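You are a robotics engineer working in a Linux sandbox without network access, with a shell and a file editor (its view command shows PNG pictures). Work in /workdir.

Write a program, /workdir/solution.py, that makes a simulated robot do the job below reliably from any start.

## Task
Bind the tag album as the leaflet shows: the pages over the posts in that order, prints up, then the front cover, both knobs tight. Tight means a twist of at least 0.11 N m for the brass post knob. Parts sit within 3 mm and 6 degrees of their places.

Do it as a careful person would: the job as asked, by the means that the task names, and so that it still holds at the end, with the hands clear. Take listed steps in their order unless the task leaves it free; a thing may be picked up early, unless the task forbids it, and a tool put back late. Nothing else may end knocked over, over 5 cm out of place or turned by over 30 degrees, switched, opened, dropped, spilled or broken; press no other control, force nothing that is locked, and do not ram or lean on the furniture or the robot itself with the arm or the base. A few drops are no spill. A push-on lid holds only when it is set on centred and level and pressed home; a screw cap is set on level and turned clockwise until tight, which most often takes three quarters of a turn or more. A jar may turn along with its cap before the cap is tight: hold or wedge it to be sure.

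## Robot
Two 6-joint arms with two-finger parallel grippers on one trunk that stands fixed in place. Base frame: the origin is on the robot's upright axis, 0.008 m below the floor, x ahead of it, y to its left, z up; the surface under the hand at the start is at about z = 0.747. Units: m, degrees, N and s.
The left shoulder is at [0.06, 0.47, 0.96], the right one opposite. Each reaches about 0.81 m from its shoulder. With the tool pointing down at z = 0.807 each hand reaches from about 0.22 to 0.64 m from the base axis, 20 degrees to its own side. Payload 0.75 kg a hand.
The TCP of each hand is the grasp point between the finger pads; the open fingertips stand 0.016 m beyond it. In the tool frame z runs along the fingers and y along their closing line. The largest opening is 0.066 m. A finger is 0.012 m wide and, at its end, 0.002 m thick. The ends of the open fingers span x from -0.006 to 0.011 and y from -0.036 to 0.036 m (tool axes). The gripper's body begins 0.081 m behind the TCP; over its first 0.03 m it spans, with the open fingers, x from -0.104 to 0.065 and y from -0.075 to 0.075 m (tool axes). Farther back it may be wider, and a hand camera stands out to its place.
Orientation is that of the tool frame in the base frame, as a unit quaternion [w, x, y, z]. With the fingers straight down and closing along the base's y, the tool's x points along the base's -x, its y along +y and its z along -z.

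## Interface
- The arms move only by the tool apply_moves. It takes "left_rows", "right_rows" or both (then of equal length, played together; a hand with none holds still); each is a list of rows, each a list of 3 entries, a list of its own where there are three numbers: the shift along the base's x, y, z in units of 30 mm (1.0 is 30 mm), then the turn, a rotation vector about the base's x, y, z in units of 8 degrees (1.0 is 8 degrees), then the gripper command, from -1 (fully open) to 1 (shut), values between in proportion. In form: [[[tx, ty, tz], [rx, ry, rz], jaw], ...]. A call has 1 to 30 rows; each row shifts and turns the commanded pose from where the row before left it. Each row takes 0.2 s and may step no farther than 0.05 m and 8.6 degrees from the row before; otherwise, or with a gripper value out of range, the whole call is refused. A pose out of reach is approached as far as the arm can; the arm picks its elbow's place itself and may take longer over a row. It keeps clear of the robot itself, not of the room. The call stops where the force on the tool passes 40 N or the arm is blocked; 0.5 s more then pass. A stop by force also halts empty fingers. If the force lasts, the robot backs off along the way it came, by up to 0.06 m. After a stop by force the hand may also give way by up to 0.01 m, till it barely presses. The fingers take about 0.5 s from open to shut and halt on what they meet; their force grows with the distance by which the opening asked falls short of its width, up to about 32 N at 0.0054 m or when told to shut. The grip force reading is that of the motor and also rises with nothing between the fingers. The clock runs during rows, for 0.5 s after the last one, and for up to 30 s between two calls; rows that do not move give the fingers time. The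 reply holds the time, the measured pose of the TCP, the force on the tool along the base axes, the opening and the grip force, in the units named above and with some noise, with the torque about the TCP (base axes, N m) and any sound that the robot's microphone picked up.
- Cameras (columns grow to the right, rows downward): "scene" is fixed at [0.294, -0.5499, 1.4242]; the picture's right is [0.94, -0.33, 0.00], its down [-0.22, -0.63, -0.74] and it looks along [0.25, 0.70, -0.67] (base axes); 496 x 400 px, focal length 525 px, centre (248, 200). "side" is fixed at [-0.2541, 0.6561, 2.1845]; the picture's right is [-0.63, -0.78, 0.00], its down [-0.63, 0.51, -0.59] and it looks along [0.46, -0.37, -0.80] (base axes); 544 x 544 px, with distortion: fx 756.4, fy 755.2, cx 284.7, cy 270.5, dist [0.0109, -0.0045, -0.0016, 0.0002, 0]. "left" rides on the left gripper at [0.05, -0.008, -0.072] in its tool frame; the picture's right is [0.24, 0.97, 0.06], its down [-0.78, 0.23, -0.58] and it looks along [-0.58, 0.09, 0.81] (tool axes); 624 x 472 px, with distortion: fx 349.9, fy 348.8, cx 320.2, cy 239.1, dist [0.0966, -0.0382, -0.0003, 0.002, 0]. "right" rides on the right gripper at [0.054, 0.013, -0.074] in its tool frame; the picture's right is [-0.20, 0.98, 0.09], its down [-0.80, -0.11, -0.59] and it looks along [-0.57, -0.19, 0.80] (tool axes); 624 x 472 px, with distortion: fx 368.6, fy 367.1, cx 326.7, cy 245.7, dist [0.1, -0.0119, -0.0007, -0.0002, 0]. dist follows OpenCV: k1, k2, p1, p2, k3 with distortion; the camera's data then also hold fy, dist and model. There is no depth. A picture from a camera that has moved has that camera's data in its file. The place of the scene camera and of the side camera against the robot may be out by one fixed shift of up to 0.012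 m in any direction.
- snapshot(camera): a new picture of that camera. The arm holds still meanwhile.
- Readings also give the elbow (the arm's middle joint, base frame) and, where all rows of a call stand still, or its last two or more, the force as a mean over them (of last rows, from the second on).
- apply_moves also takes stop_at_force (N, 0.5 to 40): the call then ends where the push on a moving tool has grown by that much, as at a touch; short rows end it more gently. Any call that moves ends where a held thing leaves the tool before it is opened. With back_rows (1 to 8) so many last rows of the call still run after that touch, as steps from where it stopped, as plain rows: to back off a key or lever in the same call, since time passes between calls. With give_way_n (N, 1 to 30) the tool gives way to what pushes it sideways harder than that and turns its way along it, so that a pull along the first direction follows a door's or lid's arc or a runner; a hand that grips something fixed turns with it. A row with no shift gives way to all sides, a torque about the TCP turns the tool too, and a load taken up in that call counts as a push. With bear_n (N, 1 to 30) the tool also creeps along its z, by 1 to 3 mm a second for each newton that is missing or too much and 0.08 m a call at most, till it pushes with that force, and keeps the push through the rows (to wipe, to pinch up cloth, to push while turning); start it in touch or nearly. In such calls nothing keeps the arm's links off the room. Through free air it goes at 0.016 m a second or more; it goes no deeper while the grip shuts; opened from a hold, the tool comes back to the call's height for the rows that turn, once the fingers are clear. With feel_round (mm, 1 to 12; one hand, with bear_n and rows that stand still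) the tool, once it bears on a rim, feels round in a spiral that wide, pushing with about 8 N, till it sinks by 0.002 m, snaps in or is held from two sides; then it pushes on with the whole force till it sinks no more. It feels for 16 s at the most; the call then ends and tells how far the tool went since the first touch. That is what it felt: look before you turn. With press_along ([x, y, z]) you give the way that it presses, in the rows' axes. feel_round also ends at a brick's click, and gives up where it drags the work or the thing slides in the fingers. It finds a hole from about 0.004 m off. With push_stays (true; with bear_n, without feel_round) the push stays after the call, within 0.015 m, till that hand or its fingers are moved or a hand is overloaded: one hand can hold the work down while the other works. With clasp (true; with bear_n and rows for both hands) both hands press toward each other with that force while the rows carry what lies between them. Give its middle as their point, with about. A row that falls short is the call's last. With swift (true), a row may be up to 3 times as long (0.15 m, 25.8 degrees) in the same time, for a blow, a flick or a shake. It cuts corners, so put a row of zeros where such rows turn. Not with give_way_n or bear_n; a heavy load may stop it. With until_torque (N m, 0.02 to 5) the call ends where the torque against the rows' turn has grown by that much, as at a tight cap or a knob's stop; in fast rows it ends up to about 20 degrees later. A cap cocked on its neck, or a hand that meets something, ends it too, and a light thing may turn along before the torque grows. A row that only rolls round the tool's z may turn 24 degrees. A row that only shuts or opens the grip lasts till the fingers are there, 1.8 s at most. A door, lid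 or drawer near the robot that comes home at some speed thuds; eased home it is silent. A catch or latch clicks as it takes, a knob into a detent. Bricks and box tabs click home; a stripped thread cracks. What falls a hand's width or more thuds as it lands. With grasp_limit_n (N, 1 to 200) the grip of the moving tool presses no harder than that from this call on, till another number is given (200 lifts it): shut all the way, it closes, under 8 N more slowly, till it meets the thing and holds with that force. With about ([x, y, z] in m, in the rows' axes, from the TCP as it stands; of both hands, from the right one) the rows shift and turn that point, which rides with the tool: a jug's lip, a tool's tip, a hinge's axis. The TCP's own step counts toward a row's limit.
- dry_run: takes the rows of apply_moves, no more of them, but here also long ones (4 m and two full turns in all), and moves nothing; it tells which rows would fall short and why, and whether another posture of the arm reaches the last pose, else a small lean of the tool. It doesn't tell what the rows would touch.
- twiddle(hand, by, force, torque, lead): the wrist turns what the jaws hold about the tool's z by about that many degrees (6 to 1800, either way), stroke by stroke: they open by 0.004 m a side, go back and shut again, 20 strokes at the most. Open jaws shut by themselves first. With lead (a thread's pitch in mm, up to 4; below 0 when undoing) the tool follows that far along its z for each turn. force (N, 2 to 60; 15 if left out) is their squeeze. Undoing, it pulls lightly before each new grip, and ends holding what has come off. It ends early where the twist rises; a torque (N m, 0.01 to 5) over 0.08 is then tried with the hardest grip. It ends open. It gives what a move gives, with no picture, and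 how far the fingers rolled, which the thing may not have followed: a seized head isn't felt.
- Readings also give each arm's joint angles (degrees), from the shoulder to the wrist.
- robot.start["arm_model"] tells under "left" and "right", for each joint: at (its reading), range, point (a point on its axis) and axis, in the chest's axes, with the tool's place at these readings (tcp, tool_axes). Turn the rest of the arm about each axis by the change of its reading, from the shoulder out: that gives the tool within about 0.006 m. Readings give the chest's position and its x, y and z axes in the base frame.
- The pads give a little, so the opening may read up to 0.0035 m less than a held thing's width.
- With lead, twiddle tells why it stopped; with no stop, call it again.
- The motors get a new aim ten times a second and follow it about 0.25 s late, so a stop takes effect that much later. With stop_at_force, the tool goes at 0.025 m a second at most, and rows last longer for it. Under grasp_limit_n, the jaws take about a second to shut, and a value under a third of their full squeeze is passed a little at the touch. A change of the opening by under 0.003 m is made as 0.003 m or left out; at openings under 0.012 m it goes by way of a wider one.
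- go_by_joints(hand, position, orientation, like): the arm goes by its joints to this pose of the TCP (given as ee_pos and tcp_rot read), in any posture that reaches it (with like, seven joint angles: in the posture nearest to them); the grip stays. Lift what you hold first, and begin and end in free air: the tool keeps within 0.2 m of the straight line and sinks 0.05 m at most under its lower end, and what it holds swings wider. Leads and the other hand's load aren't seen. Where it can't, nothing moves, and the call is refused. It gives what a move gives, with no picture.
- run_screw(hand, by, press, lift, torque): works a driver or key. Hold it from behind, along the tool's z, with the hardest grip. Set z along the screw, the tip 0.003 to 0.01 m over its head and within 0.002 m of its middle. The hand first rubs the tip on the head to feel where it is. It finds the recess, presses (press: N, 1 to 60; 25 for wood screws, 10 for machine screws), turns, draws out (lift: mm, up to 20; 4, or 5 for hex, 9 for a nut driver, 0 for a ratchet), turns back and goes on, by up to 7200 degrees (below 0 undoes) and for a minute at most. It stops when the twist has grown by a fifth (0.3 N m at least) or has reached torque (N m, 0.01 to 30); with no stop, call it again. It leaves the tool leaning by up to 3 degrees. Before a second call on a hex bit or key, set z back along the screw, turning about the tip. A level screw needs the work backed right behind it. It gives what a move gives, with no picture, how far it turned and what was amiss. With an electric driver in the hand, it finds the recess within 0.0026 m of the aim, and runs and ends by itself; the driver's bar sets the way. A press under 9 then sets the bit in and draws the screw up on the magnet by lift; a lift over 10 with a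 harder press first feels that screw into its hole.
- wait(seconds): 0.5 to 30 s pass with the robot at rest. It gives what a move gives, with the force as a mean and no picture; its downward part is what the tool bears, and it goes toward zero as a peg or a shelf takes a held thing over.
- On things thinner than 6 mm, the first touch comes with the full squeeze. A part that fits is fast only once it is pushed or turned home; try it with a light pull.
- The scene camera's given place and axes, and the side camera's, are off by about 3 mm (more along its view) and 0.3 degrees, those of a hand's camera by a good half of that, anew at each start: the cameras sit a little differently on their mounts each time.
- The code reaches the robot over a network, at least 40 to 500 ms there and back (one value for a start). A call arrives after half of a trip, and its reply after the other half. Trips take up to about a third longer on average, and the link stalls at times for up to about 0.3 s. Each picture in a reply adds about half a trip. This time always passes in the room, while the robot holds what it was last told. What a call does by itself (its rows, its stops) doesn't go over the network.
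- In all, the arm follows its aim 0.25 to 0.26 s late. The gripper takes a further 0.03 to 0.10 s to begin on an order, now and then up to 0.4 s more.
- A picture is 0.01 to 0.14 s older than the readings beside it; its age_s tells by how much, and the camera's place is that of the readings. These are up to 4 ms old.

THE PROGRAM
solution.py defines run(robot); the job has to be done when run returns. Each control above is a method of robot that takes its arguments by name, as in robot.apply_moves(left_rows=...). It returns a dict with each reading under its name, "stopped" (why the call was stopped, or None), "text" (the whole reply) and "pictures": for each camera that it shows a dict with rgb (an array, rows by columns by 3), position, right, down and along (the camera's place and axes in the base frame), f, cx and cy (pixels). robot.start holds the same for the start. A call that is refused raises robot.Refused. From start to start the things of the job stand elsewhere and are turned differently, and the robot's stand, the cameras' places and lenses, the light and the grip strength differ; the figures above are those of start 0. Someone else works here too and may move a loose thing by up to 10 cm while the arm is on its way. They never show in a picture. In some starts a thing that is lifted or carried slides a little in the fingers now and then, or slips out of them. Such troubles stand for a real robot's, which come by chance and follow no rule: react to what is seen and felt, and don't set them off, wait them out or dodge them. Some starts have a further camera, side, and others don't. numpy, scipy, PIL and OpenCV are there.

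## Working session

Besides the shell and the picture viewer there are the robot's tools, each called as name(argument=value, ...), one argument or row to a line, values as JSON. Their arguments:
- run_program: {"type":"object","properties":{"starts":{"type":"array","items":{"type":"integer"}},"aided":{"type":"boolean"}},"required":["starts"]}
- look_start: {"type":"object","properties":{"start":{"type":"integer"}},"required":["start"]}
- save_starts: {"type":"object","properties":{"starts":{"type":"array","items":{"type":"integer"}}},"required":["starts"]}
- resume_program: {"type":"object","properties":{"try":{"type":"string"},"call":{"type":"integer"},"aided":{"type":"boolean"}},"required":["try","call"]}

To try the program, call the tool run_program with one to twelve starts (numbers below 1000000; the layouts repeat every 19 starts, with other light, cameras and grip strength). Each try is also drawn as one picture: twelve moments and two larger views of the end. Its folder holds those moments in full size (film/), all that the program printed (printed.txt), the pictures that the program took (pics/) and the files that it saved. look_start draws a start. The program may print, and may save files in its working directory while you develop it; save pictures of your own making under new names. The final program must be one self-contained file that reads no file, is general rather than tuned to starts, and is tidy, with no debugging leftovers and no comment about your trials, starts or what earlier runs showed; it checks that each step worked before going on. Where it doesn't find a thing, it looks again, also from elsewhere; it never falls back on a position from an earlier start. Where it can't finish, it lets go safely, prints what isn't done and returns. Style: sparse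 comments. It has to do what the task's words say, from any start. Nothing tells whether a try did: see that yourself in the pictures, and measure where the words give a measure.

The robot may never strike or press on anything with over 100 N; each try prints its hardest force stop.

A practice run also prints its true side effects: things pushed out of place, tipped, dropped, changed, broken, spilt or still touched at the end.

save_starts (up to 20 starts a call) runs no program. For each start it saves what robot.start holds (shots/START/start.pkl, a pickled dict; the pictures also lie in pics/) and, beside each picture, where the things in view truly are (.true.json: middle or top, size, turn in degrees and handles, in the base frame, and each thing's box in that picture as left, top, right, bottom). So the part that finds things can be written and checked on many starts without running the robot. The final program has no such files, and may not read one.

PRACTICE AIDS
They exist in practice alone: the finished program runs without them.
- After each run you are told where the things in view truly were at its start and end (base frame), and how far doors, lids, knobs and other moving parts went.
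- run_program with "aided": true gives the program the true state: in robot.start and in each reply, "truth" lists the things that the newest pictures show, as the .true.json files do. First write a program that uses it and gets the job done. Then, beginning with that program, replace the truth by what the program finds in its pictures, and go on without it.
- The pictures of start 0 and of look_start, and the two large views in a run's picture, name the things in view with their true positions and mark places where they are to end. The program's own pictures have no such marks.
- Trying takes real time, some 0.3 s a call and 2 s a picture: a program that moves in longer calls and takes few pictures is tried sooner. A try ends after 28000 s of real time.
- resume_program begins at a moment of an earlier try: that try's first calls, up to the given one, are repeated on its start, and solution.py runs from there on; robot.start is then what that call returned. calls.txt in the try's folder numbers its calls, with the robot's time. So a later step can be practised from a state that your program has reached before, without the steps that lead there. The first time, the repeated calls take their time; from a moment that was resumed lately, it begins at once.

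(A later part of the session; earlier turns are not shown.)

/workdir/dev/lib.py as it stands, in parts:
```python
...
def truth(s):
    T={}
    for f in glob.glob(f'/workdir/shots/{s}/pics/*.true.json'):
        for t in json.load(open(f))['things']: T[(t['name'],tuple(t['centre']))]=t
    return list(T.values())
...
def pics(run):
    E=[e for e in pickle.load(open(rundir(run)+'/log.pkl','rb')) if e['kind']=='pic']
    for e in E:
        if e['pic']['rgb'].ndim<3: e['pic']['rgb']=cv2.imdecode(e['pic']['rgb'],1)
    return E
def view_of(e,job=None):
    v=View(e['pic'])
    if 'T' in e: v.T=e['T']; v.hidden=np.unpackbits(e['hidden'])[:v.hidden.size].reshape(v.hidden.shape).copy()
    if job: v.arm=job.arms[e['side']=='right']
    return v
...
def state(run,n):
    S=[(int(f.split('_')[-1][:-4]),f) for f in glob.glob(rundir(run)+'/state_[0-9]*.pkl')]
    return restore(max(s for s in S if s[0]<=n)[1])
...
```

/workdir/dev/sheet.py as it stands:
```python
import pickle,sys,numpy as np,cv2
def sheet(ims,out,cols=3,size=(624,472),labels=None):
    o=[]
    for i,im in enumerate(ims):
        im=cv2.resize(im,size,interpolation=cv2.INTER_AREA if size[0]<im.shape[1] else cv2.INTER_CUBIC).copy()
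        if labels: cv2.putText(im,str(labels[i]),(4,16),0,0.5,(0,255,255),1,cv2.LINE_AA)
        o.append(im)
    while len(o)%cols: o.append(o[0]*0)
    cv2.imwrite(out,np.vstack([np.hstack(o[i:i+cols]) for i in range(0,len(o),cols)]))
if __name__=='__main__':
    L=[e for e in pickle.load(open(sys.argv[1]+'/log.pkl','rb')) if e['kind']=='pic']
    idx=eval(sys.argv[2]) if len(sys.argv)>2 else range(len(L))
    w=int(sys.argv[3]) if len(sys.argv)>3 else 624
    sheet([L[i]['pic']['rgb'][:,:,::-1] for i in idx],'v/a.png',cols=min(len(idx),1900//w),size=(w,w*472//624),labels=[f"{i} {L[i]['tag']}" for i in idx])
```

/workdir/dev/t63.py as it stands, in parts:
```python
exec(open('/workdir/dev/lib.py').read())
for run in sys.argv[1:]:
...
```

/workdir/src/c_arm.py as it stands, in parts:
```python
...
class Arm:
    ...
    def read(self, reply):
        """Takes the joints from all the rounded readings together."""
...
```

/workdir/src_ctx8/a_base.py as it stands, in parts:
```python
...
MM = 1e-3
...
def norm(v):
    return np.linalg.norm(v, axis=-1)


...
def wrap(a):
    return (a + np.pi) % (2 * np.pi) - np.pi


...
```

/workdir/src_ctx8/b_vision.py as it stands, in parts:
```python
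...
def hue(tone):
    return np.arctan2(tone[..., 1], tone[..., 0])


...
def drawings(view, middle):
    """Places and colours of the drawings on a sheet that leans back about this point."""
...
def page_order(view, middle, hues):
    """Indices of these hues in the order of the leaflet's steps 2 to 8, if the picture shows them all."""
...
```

run_program(
  starts=[1017,1018,1019,1021,1024,1028,1030,1031],
)

```text
start 1017: the program ran to its end; ended at 1234 s after 766 calls; force stops 0; side effects: none; picture: runs/041_start1017/film.png
truly, at the start (base frame, m): album back cover middle [0.506, 0.014, 0.769], turned -92.0 degrees; blue album page middle [0.579, 0.164, 0.762], turned -101.0 degrees; yellow album page middle [0.599, 0.263, 0.762], turned 56.0 degrees; red album page middle [0.46, 0.298, 0.762], turned 91.0 degrees; green album page middle [0.626, -0.183, 0.761], turned -101.0 degrees; pink album page middle [0.608, -0.093, 0.761], turned 68.0 degrees; purple album page middle [0.47, -0.117, 0.761], turned -97.0 degrees; orange album page middle [0.431, 0.2, 0.762], turned 104.0 degrees; album front cover middle [0.474, -0.206, 0.761], turned 102.0 degrees; brass post knob middle [0.589, -0.262, 0.758], turned -148.0 degrees; brass post knob middle [0.509, -0.263, 0.758], turned -148.0 degrees; page board middle [0.515, 0.234, 0.751], turned -105.0 degrees; cover board middle [0.549, -0.182, 0.75], turned -82.0 degrees
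truly, at the end (base frame, m): album back cover middle [0.289, -0.001, 0.769], turned -1.0 degrees; blue album page middle [0.288, 0.003, 0.75], turned -1.0 degrees; yellow album page middle [0.288, 0.003, 0.755], turned -1.0 degrees; red album page middle [0.288, 0.004, 0.76], turned -1.0 degrees; green album page middle [0.289, 0.003, 0.765], turned -1.0 degrees; pink album page middle [0.288, 0.003, 0.769], turned -1.0 degrees; purple album page middle [0.289, 0.004, 0.774], turned -1.0 degrees; orange album page middle [0.289, 0.003, 0.779], turned -1.0 degrees; album front cover middle [0.289, -0.002, 0.784], turned 0.0 degrees; brass post knob middle [0.268, -0.034, 0.794], turned 67.0 degrees; brass post knob middle [0.269, 0.032, 0.794], turned 75.0 degrees; page board middle [0.515, 0.234, 0.751], turned -105.0 degrees; cover board middle [0.549, -0.182, 0.75], turned -82.0 degrees; yellow t-shirt middle [0.397, -0.671, 0.77], its own corners (two of the hem, then the upper outer ends) [[0.461, -0.685, 0.744], [0.426, -0.599, 0.744], [0.394, -0.575, 0.743], [0.446, -0.75, 0.743]], the middle of its top edge [0.296, -0.656, 0.744], 20% lying open
marks [2, 32, 37, 78, 102, 128, 173, 215, 238, 268, 300, 569, 764] clock 1234.2
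32 cal [[0.3, 0.2, -0.1, -1.6, 0.3, -0.7], [-1.0, -0.1, 0.1, 3.1, -0.0, -0.2]] misfit [ 1.17 12.58] 38 s 1.069
37 blyeregrpipuor
336 !! stopped in row 9 (right hand): the held thing left the tool; the commanded pose is now the []
336 TROUBLE the right arm was stopped: stopped in row 9 (right hand): the held thi ['go', 'follow', 'play']
362 depth 0.4
371 depth 3.6
563 twist 0.182 l 3 steps 24.8
601 depth 0.6
611 depth 3.4
758 twist 0.200 r 2 steps 25.0
766 DONE

start 1018: the program ran to its end; ended at 1032 s after 694 calls; force stops 0; side effects: none; picture: runs/041_start1018/film.png
truly, at the start (base frame, m): album back cover middle [0.535, 0.045, 0.77], turned -94.0 degrees; blue album page middle [0.46, 0.279, 0.764], turned 83.0 degrees; yellow album page middle [0.604, 0.304, 0.764], turned 99.0 degrees; red album page middle [0.501, -0.119, 0.765], turned 68.0 degrees; green album page middle [0.493, -0.209, 0.765], turned -126.0 degrees; pink album page middle [0.484, 0.18, 0.764], turned 101.0 degrees; purple album page middle [0.615, -0.231, 0.765], turned -112.0 degrees; orange album page middle [0.634, -0.126, 0.765], turned -84.0 degrees; album front cover middle [0.62, 0.211, 0.764], turned -88.0 degrees; brass post knob middle [0.573, -0.292, 0.761], turned 162.0 degrees; brass post knob middle [0.491, -0.3, 0.761], turned -121.0 degrees; yellow t-shirt middle [0.409, -0.678, 0.774], its own corners (two of the hem, then the upper outer ends) [[0.473, -0.692, 0.748], [0.439, -0.606, 0.748], [0.407, -0.581, 0.747], [0.458, -0.757, 0.747]], the middle of its top edge [0.308, -0.663, 0.748], 20% lying open; page board middle [0.54, 0.241, 0.754], turned -80.0 degrees
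truly, at the end (base frame, m): album back cover middle [0.296, -0.003, 0.77], turned -3.0 degrees; blue album page middle [0.296, 0.001, 0.753], turned -3.0 degrees; yellow album page middle [0.296, 0.001, 0.757], turned -3.0 degrees; red album page middle [0.296, 0.001, 0.762], turned -3.0 degrees; green album page middle [0.295, 0.002, 0.766], turned -3.0 degrees; pink album page middle [0.297, 0.001, 0.77], turned -3.0 degrees; purple album page middle [0.295, 0.001, 0.775], turned -3.0 degrees; orange album page middle [0.295, 0.001, 0.779], turned -3.0 degrees; album front cover middle [0.296, -0.003, 0.784], turned -3.0 degrees; brass post knob middle [0.279, 0.028, 0.793], turned -22.0 degrees; brass post knob middle [0.276, -0.032, 0.793], turned 44.0 degrees; page board middle [0.54, 0.241, 0.754], turned -80.0 degrees; cover board middle [0.555, -0.205, 0.754], turned -97.0 degrees; yellow t-shirt middle [0.409, -0.678, 0.774], its own corners (two of the hem, then the upper outer ends) [[0.473, -0.692, 0.748], [0.439, -0.606, 0.748], [0.407, -0.581, 0.747], [0.458, -0.757, 0.747]], the middle of its top edge [0.308, -0.663, 0.748], 20% lying open
marks [2, 33, 38, 88, 112, 141, 169, 195, 220, 260, 285, 492, 692] clock 1032.1
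33 cal [[0.3, 0.2, 0.1, -1.7, 1.9, 1.1], [-0.3, 0.2, 0.0, 1.6, 1.3, 1.6]] misfit [1.22 9.02] 45 s 0.971
38 blyeregrpipuor
328 depth -0.1
337 depth 4.0
486 twist 0.197 l 4 steps 28.1
525 depth -0.1
534 depth 3.8
686 twist 0.184 r 11 steps 28.3
694 DONE

start 1019: the program ran to its end; ended at 977 s after 696 calls; force stops 0; side effects: none; picture: runs/041_start1019/film.png
truly, at the start (base frame, m): album back cover middle [0.547, -0.044, 0.758], turned -130.0 degrees; blue album page middle [0.481, -0.345, 0.754], turned -94.0 degrees; yellow album page middle [0.492, 0.194, 0.752], turned 68.0 degrees; red album page middle [0.641, 0.179, 0.752], turned 69.0 degrees; green album page middle [0.48, 0.099, 0.752], turned -91.0 degrees; pink album page middle [0.63, 0.083, 0.752], turned 79.0 degrees; purple album page middle [0.628, -0.238, 0.754], turned 67.0 degrees; orange album page middle [0.628, -0.345, 0.754], turned 78.0 degrees; album front cover middle [0.484, -0.247, 0.754], turned -74.0 degrees; brass post knob middle [0.613, -0.438, 0.75], turned -23.0 degrees; brass post knob middle [0.526, -0.401, 0.75], turned 128.0 degrees; cover board middle [0.552, -0.329, 0.743], turned -89.0 degrees
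truly, at the end (base frame, m): album back cover middle [0.278, -0.003, 0.758], turned 1.0 degrees; blue album page middle [0.277, 0.001, 0.742], turned 1.0 degrees; yellow album page middle [0.278, 0.0, 0.746], turned 1.0 degrees; red album page middle [0.277, 0.0, 0.75], turned 1.0 degrees; green album page middle [0.278, 0.001, 0.754], turned 1.0 degrees; pink album page middle [0.278, -0.001, 0.759], turned 0.0 degrees; purple album page middle [0.277, 0.0, 0.763], turned 1.0 degrees; orange album page middle [0.277, 0.0, 0.767], turned 0.0 degrees; album front cover middle [0.278, -0.004, 0.771], turned 2.0 degrees; brass post knob middle [0.261, -0.032, 0.78], turned 149.0 degrees; brass post knob middle [0.26, 0.025, 0.78], turned -63.0 degrees; cover board middle [0.551, -0.329, 0.743], turned -89.0 degrees; page board middle [0.556, 0.137, 0.743], turned -96.0 degrees
marks [2, 32, 36, 80, 105, 144, 166, 207, 252, 275, 300, 492, 694] clock 976.6
32 cal [[-0.5, 0.2, -0.3, 0.6, -1.1, 3.1], [0.8, 0.3, -0.3, -1.6, -2.9, -2.4]] misfit [ 1.42 15.34] 43 s 0.924
36 blyeregrpipuor
343 depth 0.3
352 depth 3.6
486 twist 0.264 l 2 steps 32.7
505 TROUBLE a knob has moved ['fetch', 'take', 'seize']
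530 depth -0.7
539 depth 3.6
688 twist 0.198 r 2 steps 33.3
696 DONE

start 1021: the program ran to its end; ended at 293 s after 213 calls; force stops 0; side effects: none; picture: runs/041_start1021/film.png
truly, at the start (base frame, m): album back cover middle [0.48, 0.092, 0.762], turned 95.0 degrees; blue album page middle [0.596, 0.339, 0.757], turned 102.0 degrees; yellow album page middle [0.611, 0.239, 0.757], turned 99.0 degrees; red album page middle [0.607, -0.16, 0.755], turned -69.0 degrees; green album page middle [0.461, 0.318, 0.757], turned -71.0 degrees; pink album page middle [0.456, -0.185, 0.755], turned -74.0 degrees; purple album page middle [0.443, -0.085, 0.755], turned 78.0 degrees; orange album page middle [0.475, 0.214, 0.757], turned 114.0 degrees; album front cover middle [0.588, -0.059, 0.756], turned 101.0 degrees; brass post knob middle [0.585, -0.26, 0.752], turned -171.0 degrees; brass post knob middle [0.505, -0.273, 0.752], turned 73.0 degrees; cover board middle [0.527, -0.153, 0.745], turned -81.0 degrees; page board middle [0.531, 0.275, 0.746], turned -80.0 degrees
truly, at the end (base frame, m): album back cover middle [0.48, 0.092, 0.762], turned 95.0 degrees; blue album page middle [0.596, 0.339, 0.757], turned 102.0 degrees; yellow album page middle [0.611, 0.239, 0.757], turned 99.0 degrees; red album page middle [0.607, -0.16, 0.755], turned -69.0 degrees; green album page middle [0.461, 0.318, 0.757], turned -71.0 degrees; pink album page middle [0.456, -0.185, 0.755], turned -74.0 degrees; purple album page middle [0.443, -0.085, 0.755], turned 78.0 degrees; orange album page middle [0.475, 0.214, 0.757], turned 114.0 degrees; album front cover middle [0.588, -0.059, 0.756], turned 101.0 degrees; brass post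 knob middle [0.585, -0.26, 0.752], turned -171.0 degrees; brass post knob middle [0.505, -0.273, 0.752], turned 73.0 degrees; page board middle [0.531, 0.275, 0.746], turned -80.0 degrees; cover board middle [0.527, -0.153, 0.745], turned -81.0 degrees; leaflet middle [0.796, 0.081, 0.87], turned -92.0 degrees
marks [2, 33] clock 292.2
33 cal [[0.8, 0.1, 0.0, -1.8, 0.4, 0.8], [-1.8, -0.2, -0.2, 4.0, 2.4, 3.4]] misfit [ 1.28 13.32] 34 s 0.989
63 TROUBLE the leaflet cannot be read ['drive', 'attempt', 'read_leaflet']
93 TROUBLE the leaflet cannot be read ['drive', 'attempt', 'read_leaflet']
123 TROUBLE the leaflet cannot be read ['drive', 'attempt', 'read_leaflet']
153 TROUBLE the leaflet cannot be read ['drive', 'attempt', 'read_leaflet']
183 TROUBLE the leaflet cannot be read ['drive', 'attempt', 'read_leaflet']
213 TROUBLE the leaflet cannot be read ['drive', 'attempt', 'read_leaflet']
213 GAVE UP the leaflet cannot be read

start 1024: the program ran to its end; ended at 994 s after 679 calls; force stops 0; side effects: none; picture: runs/041_start1024/film.png
truly, at the start (base frame, m): album back cover middle [0.461, -0.04, 0.764], turned -50.0 degrees; blue album page middle [0.632, -0.208, 0.758], turned -78.0 degrees; yellow album page middle [0.499, -0.218, 0.758], turned 60.0 degrees; red album page middle [0.628, -0.311, 0.758], turned 113.0 degrees; green album page middle [0.501, 0.198, 0.759], turned -107.0 degrees; pink album page middle [0.614, 0.063, 0.759], turned 55.0 degrees; purple album page middle [0.472, 0.104, 0.759], turned -96.0 degrees; orange album page middle [0.494, -0.319, 0.758], turned -62.0 degrees; album front cover middle [0.645, 0.151, 0.759], turned -102.0 degrees; brass post knob middle [0.626, -0.4, 0.754], turned -44.0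 degrees; brass post knob middle [0.541, -0.378, 0.754], turned -92.0 degrees; cover board middle [0.563, -0.297, 0.747], turned -87.0 degrees
truly, at the end (base frame, m): album back cover middle [0.293, 0.0, 0.764], turned -6.0 degrees; blue album page middle [0.293, 0.003, 0.747], turned -6.0 degrees; yellow album page middle [0.293, 0.003, 0.751], turned -6.0 degrees; red album page middle [0.293, 0.004, 0.756], turned -6.0 degrees; green album page middle [0.293, 0.003, 0.76], turned -6.0 degrees; pink album page middle [0.293, 0.003, 0.765], turned -6.0 degrees; purple album page middle [0.293, 0.003, 0.769], turned -7.0 degrees; orange album page middle [0.293, 0.002, 0.774], turned -7.0 degrees; album front cover middle [0.292, -0.001, 0.778], turned -7.0 degrees; brass post knob middle [0.271, -0.029, 0.788], turned -55.0 degrees; brass post knob middle [0.278, 0.032, 0.788], turned -99.0 degrees; cover board middle [0.563, -0.298, 0.747], turned -87.0 degrees; page board middle [0.556, 0.13, 0.748], turned -108.0 degrees
marks [2, 32, 36, 79, 103, 128, 154, 197, 219, 244, 288, 485, 677] clock 994.0
32 cal [[-0.7, 0.2, -0.1, 2.8, 0.7, -1.9], [0.7, 0.4, -0.3, -3.1, 2.5, 0.9]] misfit [ 1.39 10.65] 41 s 0.997
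36 blyeregrpipuor
332 depth -0.2
340 depth 3.9
479 twist 0.184 l 7 steps 22.0
516 depth 0.4
525 depth 3.6
671 twist 0.193 r 2 steps 21.0
679 DONE

start 1028: the program ran to its end; ended at 1184 s after 735 calls; force stops 0; side effects: none; picture: runs/041_start1028/film.png
truly, at the start (base frame, m): album back cover middle [0.542, -0.064, 0.767], turned -100.0 degrees; blue album page middle [0.488, -0.23, 0.759], turned -77.0 degrees; yellow album page middle [0.641, -0.314, 0.759], turned -83.0 degrees; red album page middle [0.613, 0.188, 0.759], turned 53.0 degrees; green album page middle [0.498, -0.323, 0.759], turned -83.0 degrees; pink album page middle [0.633, -0.227, 0.759], turned -94.0 degrees; purple album page middle [0.596, 0.09, 0.759], turned 71.0 degrees; orange album page middle [0.47, 0.123, 0.759], turned 73.0 degrees; album front cover middle [0.49, 0.213, 0.76], turned -84.0 degrees; brass post knob middle [0.623, -0.406, 0.756], turned 138.0 degrees; brass post knob middle [0.542, -0.37, 0.756], turned 97.0 degrees; page board middle [0.539, 0.153, 0.749], turned -104.0 degrees; cover board middle [0.562, -0.304, 0.749], turned -87.0 degrees
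truly, at the end (base frame, m): album back cover middle [0.293, -0.001, 0.767], turned 0.0 degrees; blue album page middle [0.293, 0.003, 0.748], turned 0.0 degrees; yellow album page middle [0.292, 0.003, 0.753], turned 0.0 degrees; red album page middle [0.293, 0.003, 0.758], turned 0.0 degrees; green album page middle [0.292, 0.003, 0.762], turned 0.0 degrees; pink album page middle [0.292, 0.003, 0.767], turned 0.0 degrees; purple album page middle [0.292, 0.003, 0.772], turned 0.0 degrees; orange album page middle [0.292, 0.003, 0.776], turned 1.0 degrees; album front cover middle [0.292, -0.001, 0.781], turned 0.0 degrees; brass post knob middle [0.273, -0.033, 0.791], turned 39.0 degrees; brass post knob middle [0.273, 0.032, 0.791], turned 4.0 degrees; cover board middle [0.562, -0.304, 0.749], turned -87.0 degrees; page board middle [0.539, 0.153, 0.749], turned -104.0 degrees
marks [2, 32, 39, 89, 112, 138, 166, 192, 234, 261, 284, 513, 733] clock 1183.4
32 cal [[-0.5, 0.1, -0.0, 1.1, 0.7, -5.4], [1.7, 0.3, -0.3, -4.4, 0.1, 3.3]] misfit [ 1.3 12.6] 47 s 1.045
39 blyeregrpipuor
327 depth 0.6
338 depth 4.1
507 twist 0.250 l 9 steps 33.4
550 depth 0.8
559 depth 4.0
727 twist 0.213 r 2 steps 32.6
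735 DONE

start 1030: the program ran to its end; ended at 1174 s after 836 calls; force stops 0; side effects: none; picture: runs/041_start1030/film.png
truly, at the start (base frame, m): album back cover middle [0.515, -0.041, 0.764], turned 46.0 degrees; blue album page middle [0.625, 0.159, 0.758], turned 74.0 degrees; yellow album page middle [0.612, -0.149, 0.757], turned 94.0 degrees; red album page middle [0.617, 0.269, 0.758], turned 111.0 degrees; green album page middle [0.616, -0.25, 0.757], turned 123.0 degrees; pink album page middle [0.496, 0.153, 0.758], turned 75.0 degrees; purple album page middle [0.486, -0.252, 0.757], turned -82.0 degrees; orange album page middle [0.48, -0.156, 0.757], turned -91.0 degrees; album front cover middle [0.493, 0.251, 0.758], turned -56.0 degrees; brass post knob middle [0.587, -0.326, 0.754], turned 51.0 degrees; brass post knob middle [0.509, -0.349, 0.754], turned -73.0 degrees; cover board middle [0.55, -0.239, 0.747], turned -87.0 degrees
truly, at the end (base frame, m): album back cover middle [0.284, 0.0, 0.764], turned -5.0 degrees; blue album page middle [0.284, 0.004, 0.747], turned -5.0 degrees; yellow album page middle [0.285, 0.005, 0.751], turned -5.0 degrees; red album page middle [0.284, 0.003, 0.756], turned -5.0 degrees; green album page middle [0.285, 0.004, 0.76], turned -5.0 degrees; pink album page middle [0.284, 0.003, 0.764], turned -5.0 degrees; purple album page middle [0.285, 0.005, 0.769], turned -5.0 degrees; orange album page middle [0.285, 0.003, 0.773], turned -6.0 degrees; album front cover middle [0.284, -0.001, 0.778], turned -6.0 degrees; brass post knob middle [0.269, 0.032, 0.787], turned -48.0 degrees; brass post knob middle [0.264, -0.028, 0.787], turned -87.0 degrees; cover board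 middle [0.55, -0.239, 0.747], turned -87.0 degrees; page board middle [0.552, 0.207, 0.748], turned -85.0 degrees
marks [2, 33, 37, 126, 172, 198, 225, 251, 276, 300, 337, 607, 834] clock 1173.5
33 cal [[1.3, 0.2, -0.1, -2.4, -1.9, 0.9], [-0.7, 0.1, -0.1, 0.9, 0.3, -0.5]] misfit [ 1.3  14.68] 45 s 0.971
37 blyeregrpipuor
49 !! stopped in row 9 (left hand): the held thing left the tool; the commanded pose is now the  []
49 TROUBLE the left arm was stopped: stopped in row 9 (left hand): the held thing ['go', 'follow', 'play']
51 TROUBLE the back cover is not in the hand ['free_hands', 'put', 'in_hand']
381 TROUBLE the knob has slid in the hand ['fasten', 'cap', 'set_on']
414 depth -0.1
422 depth 2.9
601 twist 0.192 l 3 steps 28.9
636 depth 0.1
646 depth 2.6
828 twist 0.193 r 6 steps 29.0
836 DONE

start 1031: the program ran to its end; ended at 1052 s after 773 calls; force stops 0; side effects: none; picture: runs/041_start1031/film.png
truly, at the start (base frame, m): album back cover middle [0.522, 0.002, 0.773], turned -117.0 degrees; blue album page middle [0.463, -0.147, 0.766], turned 118.0 degrees; yellow album page middle [0.681, 0.251, 0.764], turned -99.0 degrees; red album page middle [0.596, -0.143, 0.766], turned 101.0 degrees; green album page middle [0.591, -0.24, 0.766], turned 99.0 degrees; pink album page middle [0.664, 0.153, 0.764], turned -84.0 degrees; purple album page middle [0.54, 0.259, 0.764], turned -99.0 degrees; orange album page middle [0.52, 0.164, 0.764], turned 106.0 degrees; album front cover middle [0.45, -0.243, 0.767], turned -95.0 degrees; brass post knob middle [0.558, -0.33, 0.763], turned 30.0 degrees; brass post knob middle [0.492, -0.303, 0.763], turned 113.0 degrees; page board middle [0.597, 0.205, 0.754], turned -96.0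 degrees; cover board middle [0.522, -0.229, 0.756], turned -91.0 degrees
truly, at the end (base frame, m): album back cover middle [0.285, -0.005, 0.773], turned -2.0 degrees; blue album page middle [0.285, -0.002, 0.755], turned -2.0 degrees; yellow album page middle [0.285, -0.001, 0.759], turned -2.0 degrees; red album page middle [0.285, -0.002, 0.764], turned -2.0 degrees; green album page middle [0.285, -0.002, 0.769], turned -2.0 degrees; pink album page middle [0.284, 0.0, 0.774], turned -2.0 degrees; purple album page middle [0.284, -0.001, 0.778], turned -2.0 degrees; orange album page middle [0.284, -0.001, 0.783], turned -2.0 degrees; album front cover middle [0.284, -0.005, 0.788], turned -2.0 degrees; brass post knob middle [0.264, -0.037, 0.798], turned -105.0 degrees; brass post knob middle [0.266, 0.028, 0.798], turned -13.0 degrees; cover board middle [0.522, -0.229, 0.756], turned -91.0 degrees; page board middle [0.597, 0.205, 0.754], turned -96.0 degrees; yellow t-shirt middle [0.294, -0.679, 0.775], its own corners (two of the hem, then the upper outer ends) [[0.354, -0.705, 0.749], [0.336, -0.615, 0.749], [0.309, -0.584, 0.748], [0.328, -0.766, 0.748]], the middle of its top edge [0.197, -0.646, 0.749], 20% lying open
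marks [2, 32, 37, 79, 127, 169, 193, 238, 265, 292, 318, 549, 771] clock 1052.5
32 cal [[-0.2, 0.1, 0.3, -1.9, 0.5, -2.4], [-0.0, 0.5, -0.7, 2.1, -1.4, 1.9]] misfit [ 1.2  17.65] 50 s 1.050
37 blyeregrpipuor
344 TROUBLE a knob has moved ['fetch', 'take', 'seize']
369 depth -0.8
380 depth 3.7
543 twist 0.221 l 2 steps 30.4
577 depth -0.9
587 depth 3.6
765 twist 0.189 r 10 steps 29.9
773 DONE
```

```bash
cd /workdir && python3 dev/show.py 041_start1021 "range(34,48)" 420; grep -n "def page_order" -B48 -A60 src/b_vision.py
```

```text
365-
366-def fit_knob(view, middle, scale, axis):
367-    """Fits a knob, standing or lying: its ends are smooth, its side is ribbed and its foot has a hole."""
368-    def shade(T, P):
369-        return tint(view.sample(view.pix(apply(inv(view.T) @ T, P * MM * scale))))[..., 2]
370-
371-    def fitted(T):
372-        lying = abs(T[2, 2]) < 0.5
373-        loose = slack(20, 20, 0.1, 0.1) + np.r_[0, 0, 0, X] * 5 * DEG * lying
374-        return BrassFit([view], [(KNOB.body + Z * KNOB.thick / 2) * scale], T, loose)
375-
376-    fit, end = fitted(shift(*middle)), ring(40) * 4.7 + Z * 7
377-    if np.percentile(np.abs(np.diff(shade(fit.T, end))), 80) > 0.1:
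378-        ribs = ring(48)[18:31, None] * 8 + np.outer(np.arange(-4, 5), Z)
379-        T = min((knob_at(fit.T[:3, 3], way) for way in ring(72)[:36]), key=lambda T: np.abs(np.diff(shade(T, ribs))).mean())
380-        fit = fitted(knob_at(T[:3, 3], T[:3, 2] * np.sign((inv(T) @ view.T)[2, 3])))
381-    middle, near = fit.T[:3, 3], fit.T[:3, 2]
382-    if near @ unit(view.T[:3, 3] - middle) > 0.3:
383-        bore = shade(fit.T, turned((0.8, 7), (1.8, 7)))
384-        axis = near * np.sign(np.percentile(bore, 25) - np.percentile(shade(fit.T, end), 25) + 0.3)
385-    fit.T = knob_at(middle, near if near @ axis >= 0 else -near)
386-    return fit
387-
388-
389-def drawings(view, middle):
390-    """Places and colours of the drawings on a sheet that leans back about this point."""
391-    grain, up = 1.5 * MM, np.array([0.59, 0, 0.81])
392-    rows, columns = np.mgrid[-170:170, -260:260] * grain
393-    uv = view.pix(apply(inv(view.T), middle - columns[..., None] * Y - rows[..., None] * up))
394-    sheet = view.sample(uv) + 1
395-    lines = np.ones((1, 51)), np.ones((67, 1)), np.eye(41)
396-    paper = np.min([cv2.morphologyEx(cv2.blur(sheet, (5, 5)), cv2.MORPH_CLOSE, np.uint8(line)) for line in lines], 0)
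397-    sheet = sheet / cv2.blur(paper, (5, 5))
398-    places, tones = [], []
399-    for level in (0.78, 0.7, 0.62):
400-        ink = ((cv2.blur(sheet, (3, 3)).min(2) < level) & view.shows(uv)).astype(np.uint8)
401-        ink = cv2.morphologyEx(ink, cv2.MORPH_CLOSE, np.ones((3, 3)))
402-        ink = cv2.morphologyEx(ink, cv2.MORPH_OPEN, np.ones((3, 3)))
403-        _, labels, stats, middles = cv2.connectedComponentsWithStats(ink)
404-        for k, (_, top, width, height, area) in enumerate(stats):
405-            if 250 < area < 2500 and max(width, height) < 75 and all(norm(middles[k] * grain - p) > 0.04 for p in places):
406-                upper = slice(top, top + height * 2 // 5)
407-                tints = tint(200 * sheet[upper][labels[upper] == k])[:, :2]
408-                places.append(middles[k] * grain)
409-                tones.append(np.median(tints[norm(tints) >= np.median(norm(tints))], 0))
410-    return np.array(places), np.array(tones)
411-
412-
413:def page_order(view, middle, hues):
414-    """Indices of these hues in the order of the leaflet's steps 2 to 8, if the picture shows them all."""
415-    places, tones = drawings(view, middle)
416-    cells = np.array([divmod(step, 4) for step in range(1, 8)])
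417-    best, order = 48 * DEG, None
418-    for first, last in itertools.permutations(places, 2):
419-        across = (last - first) / 3
420-        if not (0.065 < across[0] < 0.14 and abs(across[1]) < 0.03):
421-            continue
422-        expected = first + (cells - [1, 0]) @ [across[::-1] * [-0.9, 0.9], across]
423-        gaps = norm(expected[:, None] - places)
424-        shown = tones[gaps.argmin(1)]
425-        if gaps.min(1).max() < 0.3 * across[0] and norm(shown).min() > 0.2:
426-            misses = np.abs(wrap(hue(shown)[:, None] - hues))
427-            steps, pages = linear_sum_assignment(misses ** 2)
428-            if misses[steps, pages].max() < best:
429-                best, order = misses[steps, pages].max(), pages.tolist()
430-    return order
```

View /workdir/v/a.png

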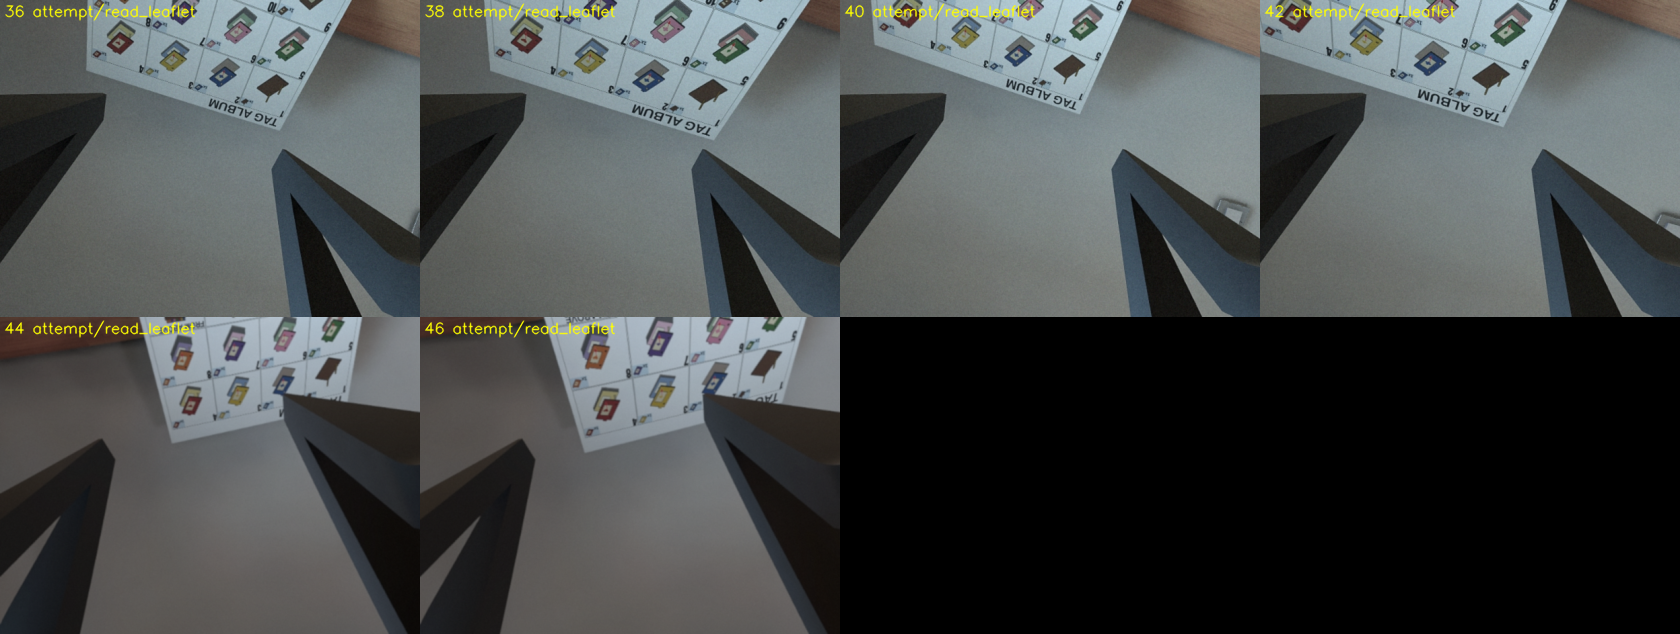

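```bash
cd /workdir && cat > dev/t64.py <<'E'
exec(open('/workdir/dev/lib.py').read())
import os
out=[];ims=[]
for d in sorted(glob.glob('runs/03[456]_*')+glob.glob('runs/04*')):
    run=os.path.basename(d)
    try: E=[e for e in pickle.load(open(d+'/log.pkl','rb')) if e['kind']=='pic' and 'read_leaflet' in e['tag']]
    except Exception as x: print(run,x); continue
    job=state(run,34)
    for e in E[:14]: e['pic']['rgb']=cv2.imdecode(e['pic']['rgb'],1)
    out.append((run,E[:14],job.table,job.album.T,[hue(p.tint) for p in job.pages],[p.name for p in job.pages]))
    im=E[0]['pic']['rgb'][:260].copy(); cv2.putText(im,f'{run} {len(E)}',(10,250),0,0.9,(255,255,0),2); ims.append(cv2.resize(im,None,fx=.6,fy=.6,interpolation=cv2.INTER_AREA))
pickle.dump(out,open('dev/leaf.pkl','wb'))
while len(ims)%4: ims.append(ims[0]*0)
cv2.imwrite('v/a.png',np.vstack([np.hstack(ims[i:i+4]) for i in range(0,len(ims),4)])[...,::-1])
for s in os.listdir('shots'):
    T=truth(s); l=[t for t in T if 'leaflet' in t['name']]; b=[t for t in T if 'back' in t['name']]
    if l and b: print(s,l[0]['centre'],l[0].get('size'),l[0].get('yaw'),b[0]['centre'])
E
python3 dev/t64.py
```

```text
200020 [0.806, 0.194, 0.865] [0.42, 0.193, 0.265] -89.0 [0.483, 0.078, 0.758]
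800026 [0.818, -0.104, 0.868] [0.42, 0.193, 0.265] -92.0 [0.547, -0.044, 0.758]
15 [0.813, -0.064, 0.868] [0.42, 0.193, 0.265] -95.0 [0.474, 0.016, 0.761]
```

View /workdir/v/a.png

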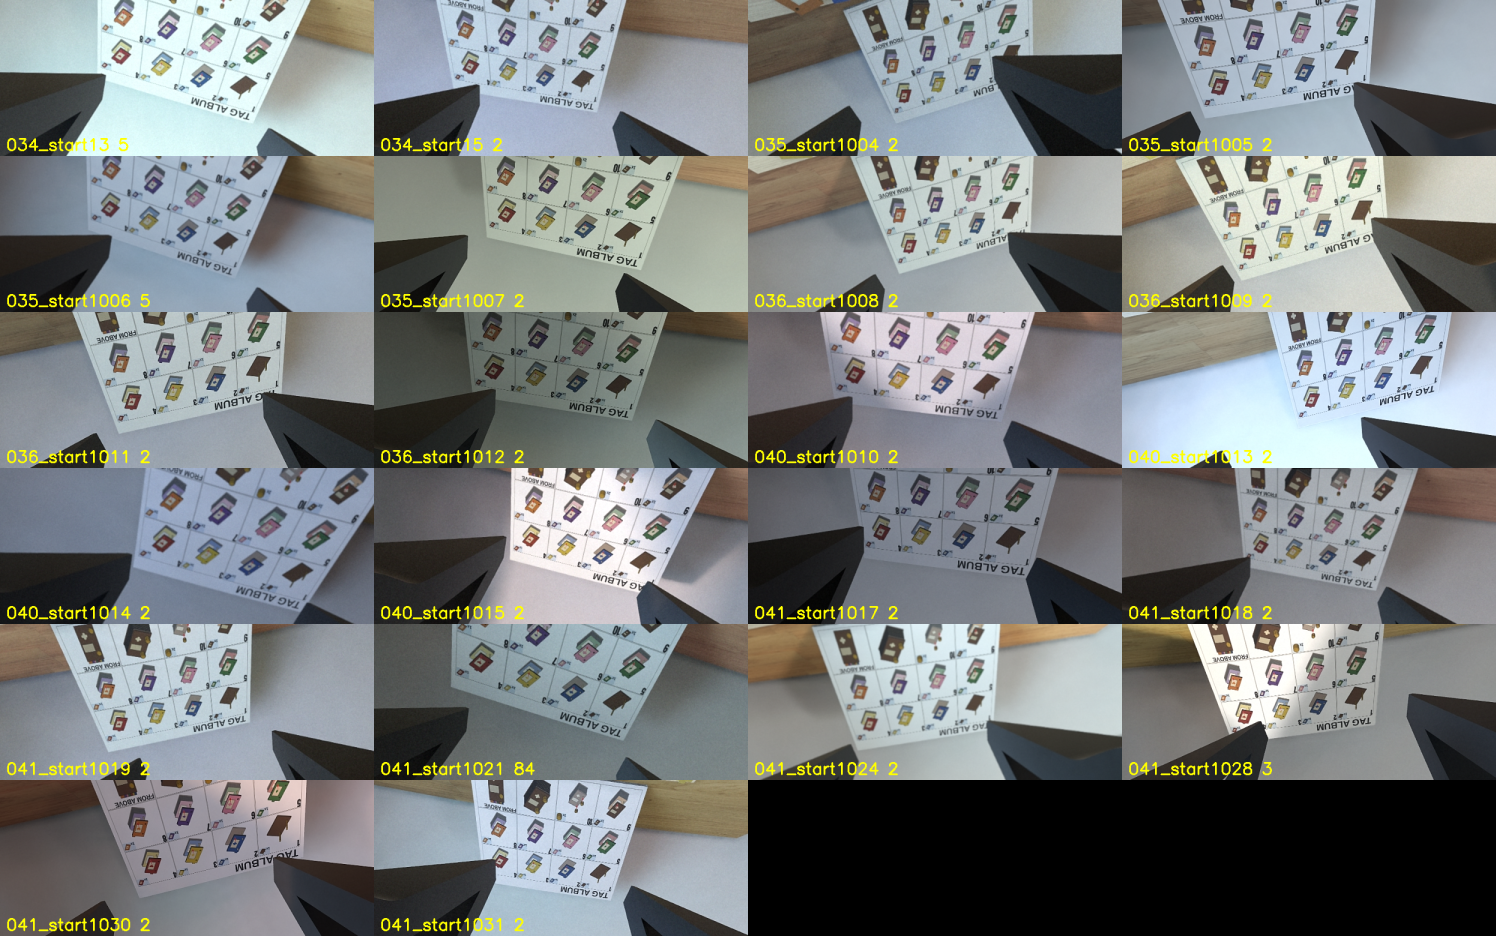

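```bash
cd /workdir && sed -n 1,75p src/b_vision.py; cat > dev/t65.py <<'E'
exec(open('/workdir/dev/lib.py').read())
up=np.array([0.59,0,0.81]); R=[]
for run,E,table,A,hues,names in pickle.load(open('dev/leaf.pkl','rb')):
    job=state(run,34); got=None; res=[]
    for e in E:
        v=view_of(e,job); middle=np.array([0.82,A[1,3],table+0.155])
        o=page_order(v,middle,np.array(hues)); res.append(''.join(names[k][4:6] for k in o) if o else '-')
        if got is None:
            places,tones=drawings(v,middle); cells=np.array([divmod(s,4) for s in range(1,8)]); best=9
            for first,last in itertools.permutations(places,2):
                across=(last-first)/3
                if not (0.065<across[0]<0.14 and abs(across[1])<0.03): continue
                ex=first+(cells-[1,0])@[across[::-1]*[-.9,.9],across]; g=norm(ex[:,None]-places)
                sh=tones[g.argmin(1)]
                if o and g.min(1).max()<0.3*across[0] and norm(sh).min()>0.2:
                    m=np.abs(wrap(hue(sh)-np.array(hues)[o])).max()
                    if m<best:
                        best=m; p=places[g.argmin(1)]-np.array([260,170])*1.5*MM
                        got=middle-p[:,:1]*Y-p[:,1:]*up
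    print(run,[r if r!='blyeregrpipuor' else 'ok' for r in res],E[0]['side'],'f %.0f cy %.0f'%(E[0]['pic']['f'],E[0]['pic']['cy']),None if got is None else (got.mean(0)-middle)/MM, None if got is None else np.ptp(got,axis=0)/MM)
    R.append((run,got))
pickle.dump(R,open('dev/leaf3d.pkl','wb'))
E
python3 dev/t65.py
```

```text
# ---------------------------------------------------------------- the parts' proportions
# Lengths are nominal; the common scale of the parts is measured at each start.
# A part's frame lies in the middle of its top face, with the holes toward -x.

HUES = {'blue': -116, 'purple': -72, 'pink': -15, 'red': 21, 'orange': 54, 'yellow': 83, 'green': 173}
HOLES = np.array([[-18.5, 31, 0], [-18.5, -31, 0]]) * MM
HOLE_R, POST_R, POST_H = 3.3 * MM, 2.5 * MM, 44.3 * MM
TAB, INK = 7.5 * MM, 0.4 * MM
RIM, PRINT, BORE = range(3)


def outline(x0, x1, y0, y1, step):
    """Points round a rectangle, and their outward normals."""
    corners = np.array([[x0, y0, 0], [x1, y0, 0], [x1, y1, 0], [x0, y1, 0]])
    P, N = [], []
    for a, b in zip(corners, np.roll(corners, -1, 0)):
        n = int(norm(b - a) / step)
        P.append(a + (b - a) * ((np.arange(n) + 1) / (n + 1))[:, None])
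        N.append(np.tile(np.cross(unit(b - a), Z), (n, 1)))
    return corners, np.vstack(P), np.vstack(N)


class Shape:
    """Edges of a flat part; every normal points away from the part's own colour."""

    def __init__(self, width, length, thick, label=None, clover=None):
        self.half = np.array([width, length]) * MM / 2
        self.thick = thick * MM
        self.layered = label is not None and clover is None
        w, l = self.half
        self.body = np.array(list(itertools.product((-w, w), (-l, l + TAB * self.layered), (0, -self.thick))))
        _, P, N = outline(-w, w, -l, l, 2.5 * MM)
        edges = [(P, N, RIM)]
        face = np.array(list(itertools.product(np.linspace(-w + 4 * MM, w - 3 * MM, 8),
                                               np.linspace(-l + 4 * MM, l - 4 * MM, 14), [0])))
        plain = norm(face[:, None] - HOLES).min(1) > 6 * MM
        self.label = None
        if label is not None:
            box = np.array(label) * MM
            self.label, P, N = outline(*box, 2 * MM)
            edges.append((P, -N, PRINT))
            self.white = (P - N * 3.5 * MM)[::2]
            plain &= ~np.all((face[:, :2] > box[::2] - 2 * MM) & (face[:, :2] < box[1::2] + 2 * MM), 1)
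            edges += [(h + ring(12) * HOLE_R, -ring(12), BORE) for h in HOLES]
        if clover is not None:
            middle = np.r_[clover, 0] * MM
            plain &= norm(face - middle) > 11 * MM
            for d in ring(4):
                arc = ring(12)[ring(12) @ d > 0.3]
                edges.append((middle + d * 5.3 * MM + arc * 3.95 * MM, -arc, PRINT))
        self.face = face[plain]
        self.P = np.vstack([e[0] for e in edges])
        self.N = np.vstack([e[1] for e in edges])
        self.kind = np.concatenate([np.full(len(e[0]), e[2]) for e in edges])


PAGE = Shape(54, 96, 4, label=(-8, 20.3, -25.1, 25.1))
FRONT = Shape(56, 98, 5, label=(-10, 24.3, 0.9, 23.1), clover=(7.1, -20))
BACK = Shape(55.2, 97, 5)


def turned(*profile):
    return np.vstack([ring(24) * r + Z * z for r, z in profile])


def post_bodies(base, top=POST_H):
    return [h + turned((POST_R, base), (POST_R, top - 1.2 * MM), (1.4 * MM, top)) for h in HOLES]


KNOB = SimpleNamespace(half=np.full(2, 8.2 * MM), thick=14 * MM,
                       body=turned((6.6, -14), (8.2, -12.4), (8.2, -2.4), (6.8, 0)) * MM)


# ---------------------------------------------------------------- pictures
034_start13 ['ok', '-', '-', '-', 'ok'] left f 409 cy 231 [ -2.85 -17.97  -3.91] [ 52.5  296.07  72.08]
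034_start15 ['ok', 'ok'] left f 357 cy 236 [  -7.1  -100.72   -9.75] [ 57.1  318.57  78.4 ]
035_start1004 ['ok', 'ok'] right f 353 cy 241 [-2.   23.78 -2.75] [ 57.23 294.63  78.57]
035_start1005 ['ok', 'ok'] right f 403 cy 240 [ -5.69 -62.82  -7.81] [ 54.62 306.1   74.99]
035_start1006 ['ok', '-', '-', '-', 'ok'] left f 383 cy 241 [ -3.46 -66.67  -4.75] [ 55.95 291.51  76.81]
035_start1007 ['ok', 'ok'] left f 392 cy 222 [-3.39 -1.69 -4.66] [ 60.01 296.22  82.38]
036_start1008 ['ok', 'ok'] right f 329 cy 227 [ -7.59  16.51 -10.41] [ 57.9  312.73  79.48]
036_start1009 ['ok', 'ok'] right f 371 cy 234 [ -5.78 -51.09  -7.93] [ 57.18 304.86  78.51]
036_start1011 ['ok', 'ok'] right f 411 cy 246 [-3.05  2.35 -4.19] [ 54.4  297.22  74.68]
036_start1012 ['ok', 'ok'] left f 410 cy 229 [ -4.27 -42.94  -5.87] [ 55.94 309.56  76.8 ]
040_start1010 ['ok', 'ok'] left f 396 cy 232 [ -9.76 -45.76 -13.4 ] [ 55.68 314.86  76.45]
040_start1013 ['ok', 'ok'] right f 336 cy 246 [ -9.02 154.79 -12.38] [ 62.15 319.17  85.33]
040_start1014 ['ok', 'ok'] left f 408 cy 250 [ -9.76 103.17 -13.39] [ 56.05 313.64  76.95]
040_start1015 ['ok', 'ok'] left f 365 cy 231 [-3.65 55.22 -5.01] [ 57.15 296.84  78.46]
041_start1017 ['ok', 'ok'] left f 414 cy 228 [-7.02  1.65 -9.63] [ 59.57 299.73  81.78]
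041_start1018 ['ok', 'ok'] left f 333 cy 237 [-4.62 -8.12 -6.34] [ 58.24 296.13  79.96]
041_start1019 ['ok', 'ok'] right f 358 cy 244 [ -4.87 -75.72  -6.69] [ 54.13 304.29  74.32]
041_start1021 ['-', '-', '-', '-', 'ok', '-', '-', '-', '-', '-', '-', '-', '-', '-'] left f 406 cy 228 [-10.69 -27.12 -14.67] [ 56.96 310.    78.2 ]
041_start1024 ['ok', 'ok'] right f 335 cy 244 [ -5.33 -62.02  -7.32] [ 54.86 306.27  75.32]
041_start1028 ['ok', '-', 'ok'] right f 347 cy 244 [ -5.65 -49.93  -7.76] [ 57.31 304.62  78.69]
041_start1030 ['ok', 'ok'] right f 415 cy 238 [-3.23  3.62 -4.44] [ 54.58 297.73  74.93]
041_start1031 ['ok', 'ok'] left f 325 cy 241 [ -4.33 -43.22  -5.95] [ 56.85 314.22  78.05]
```

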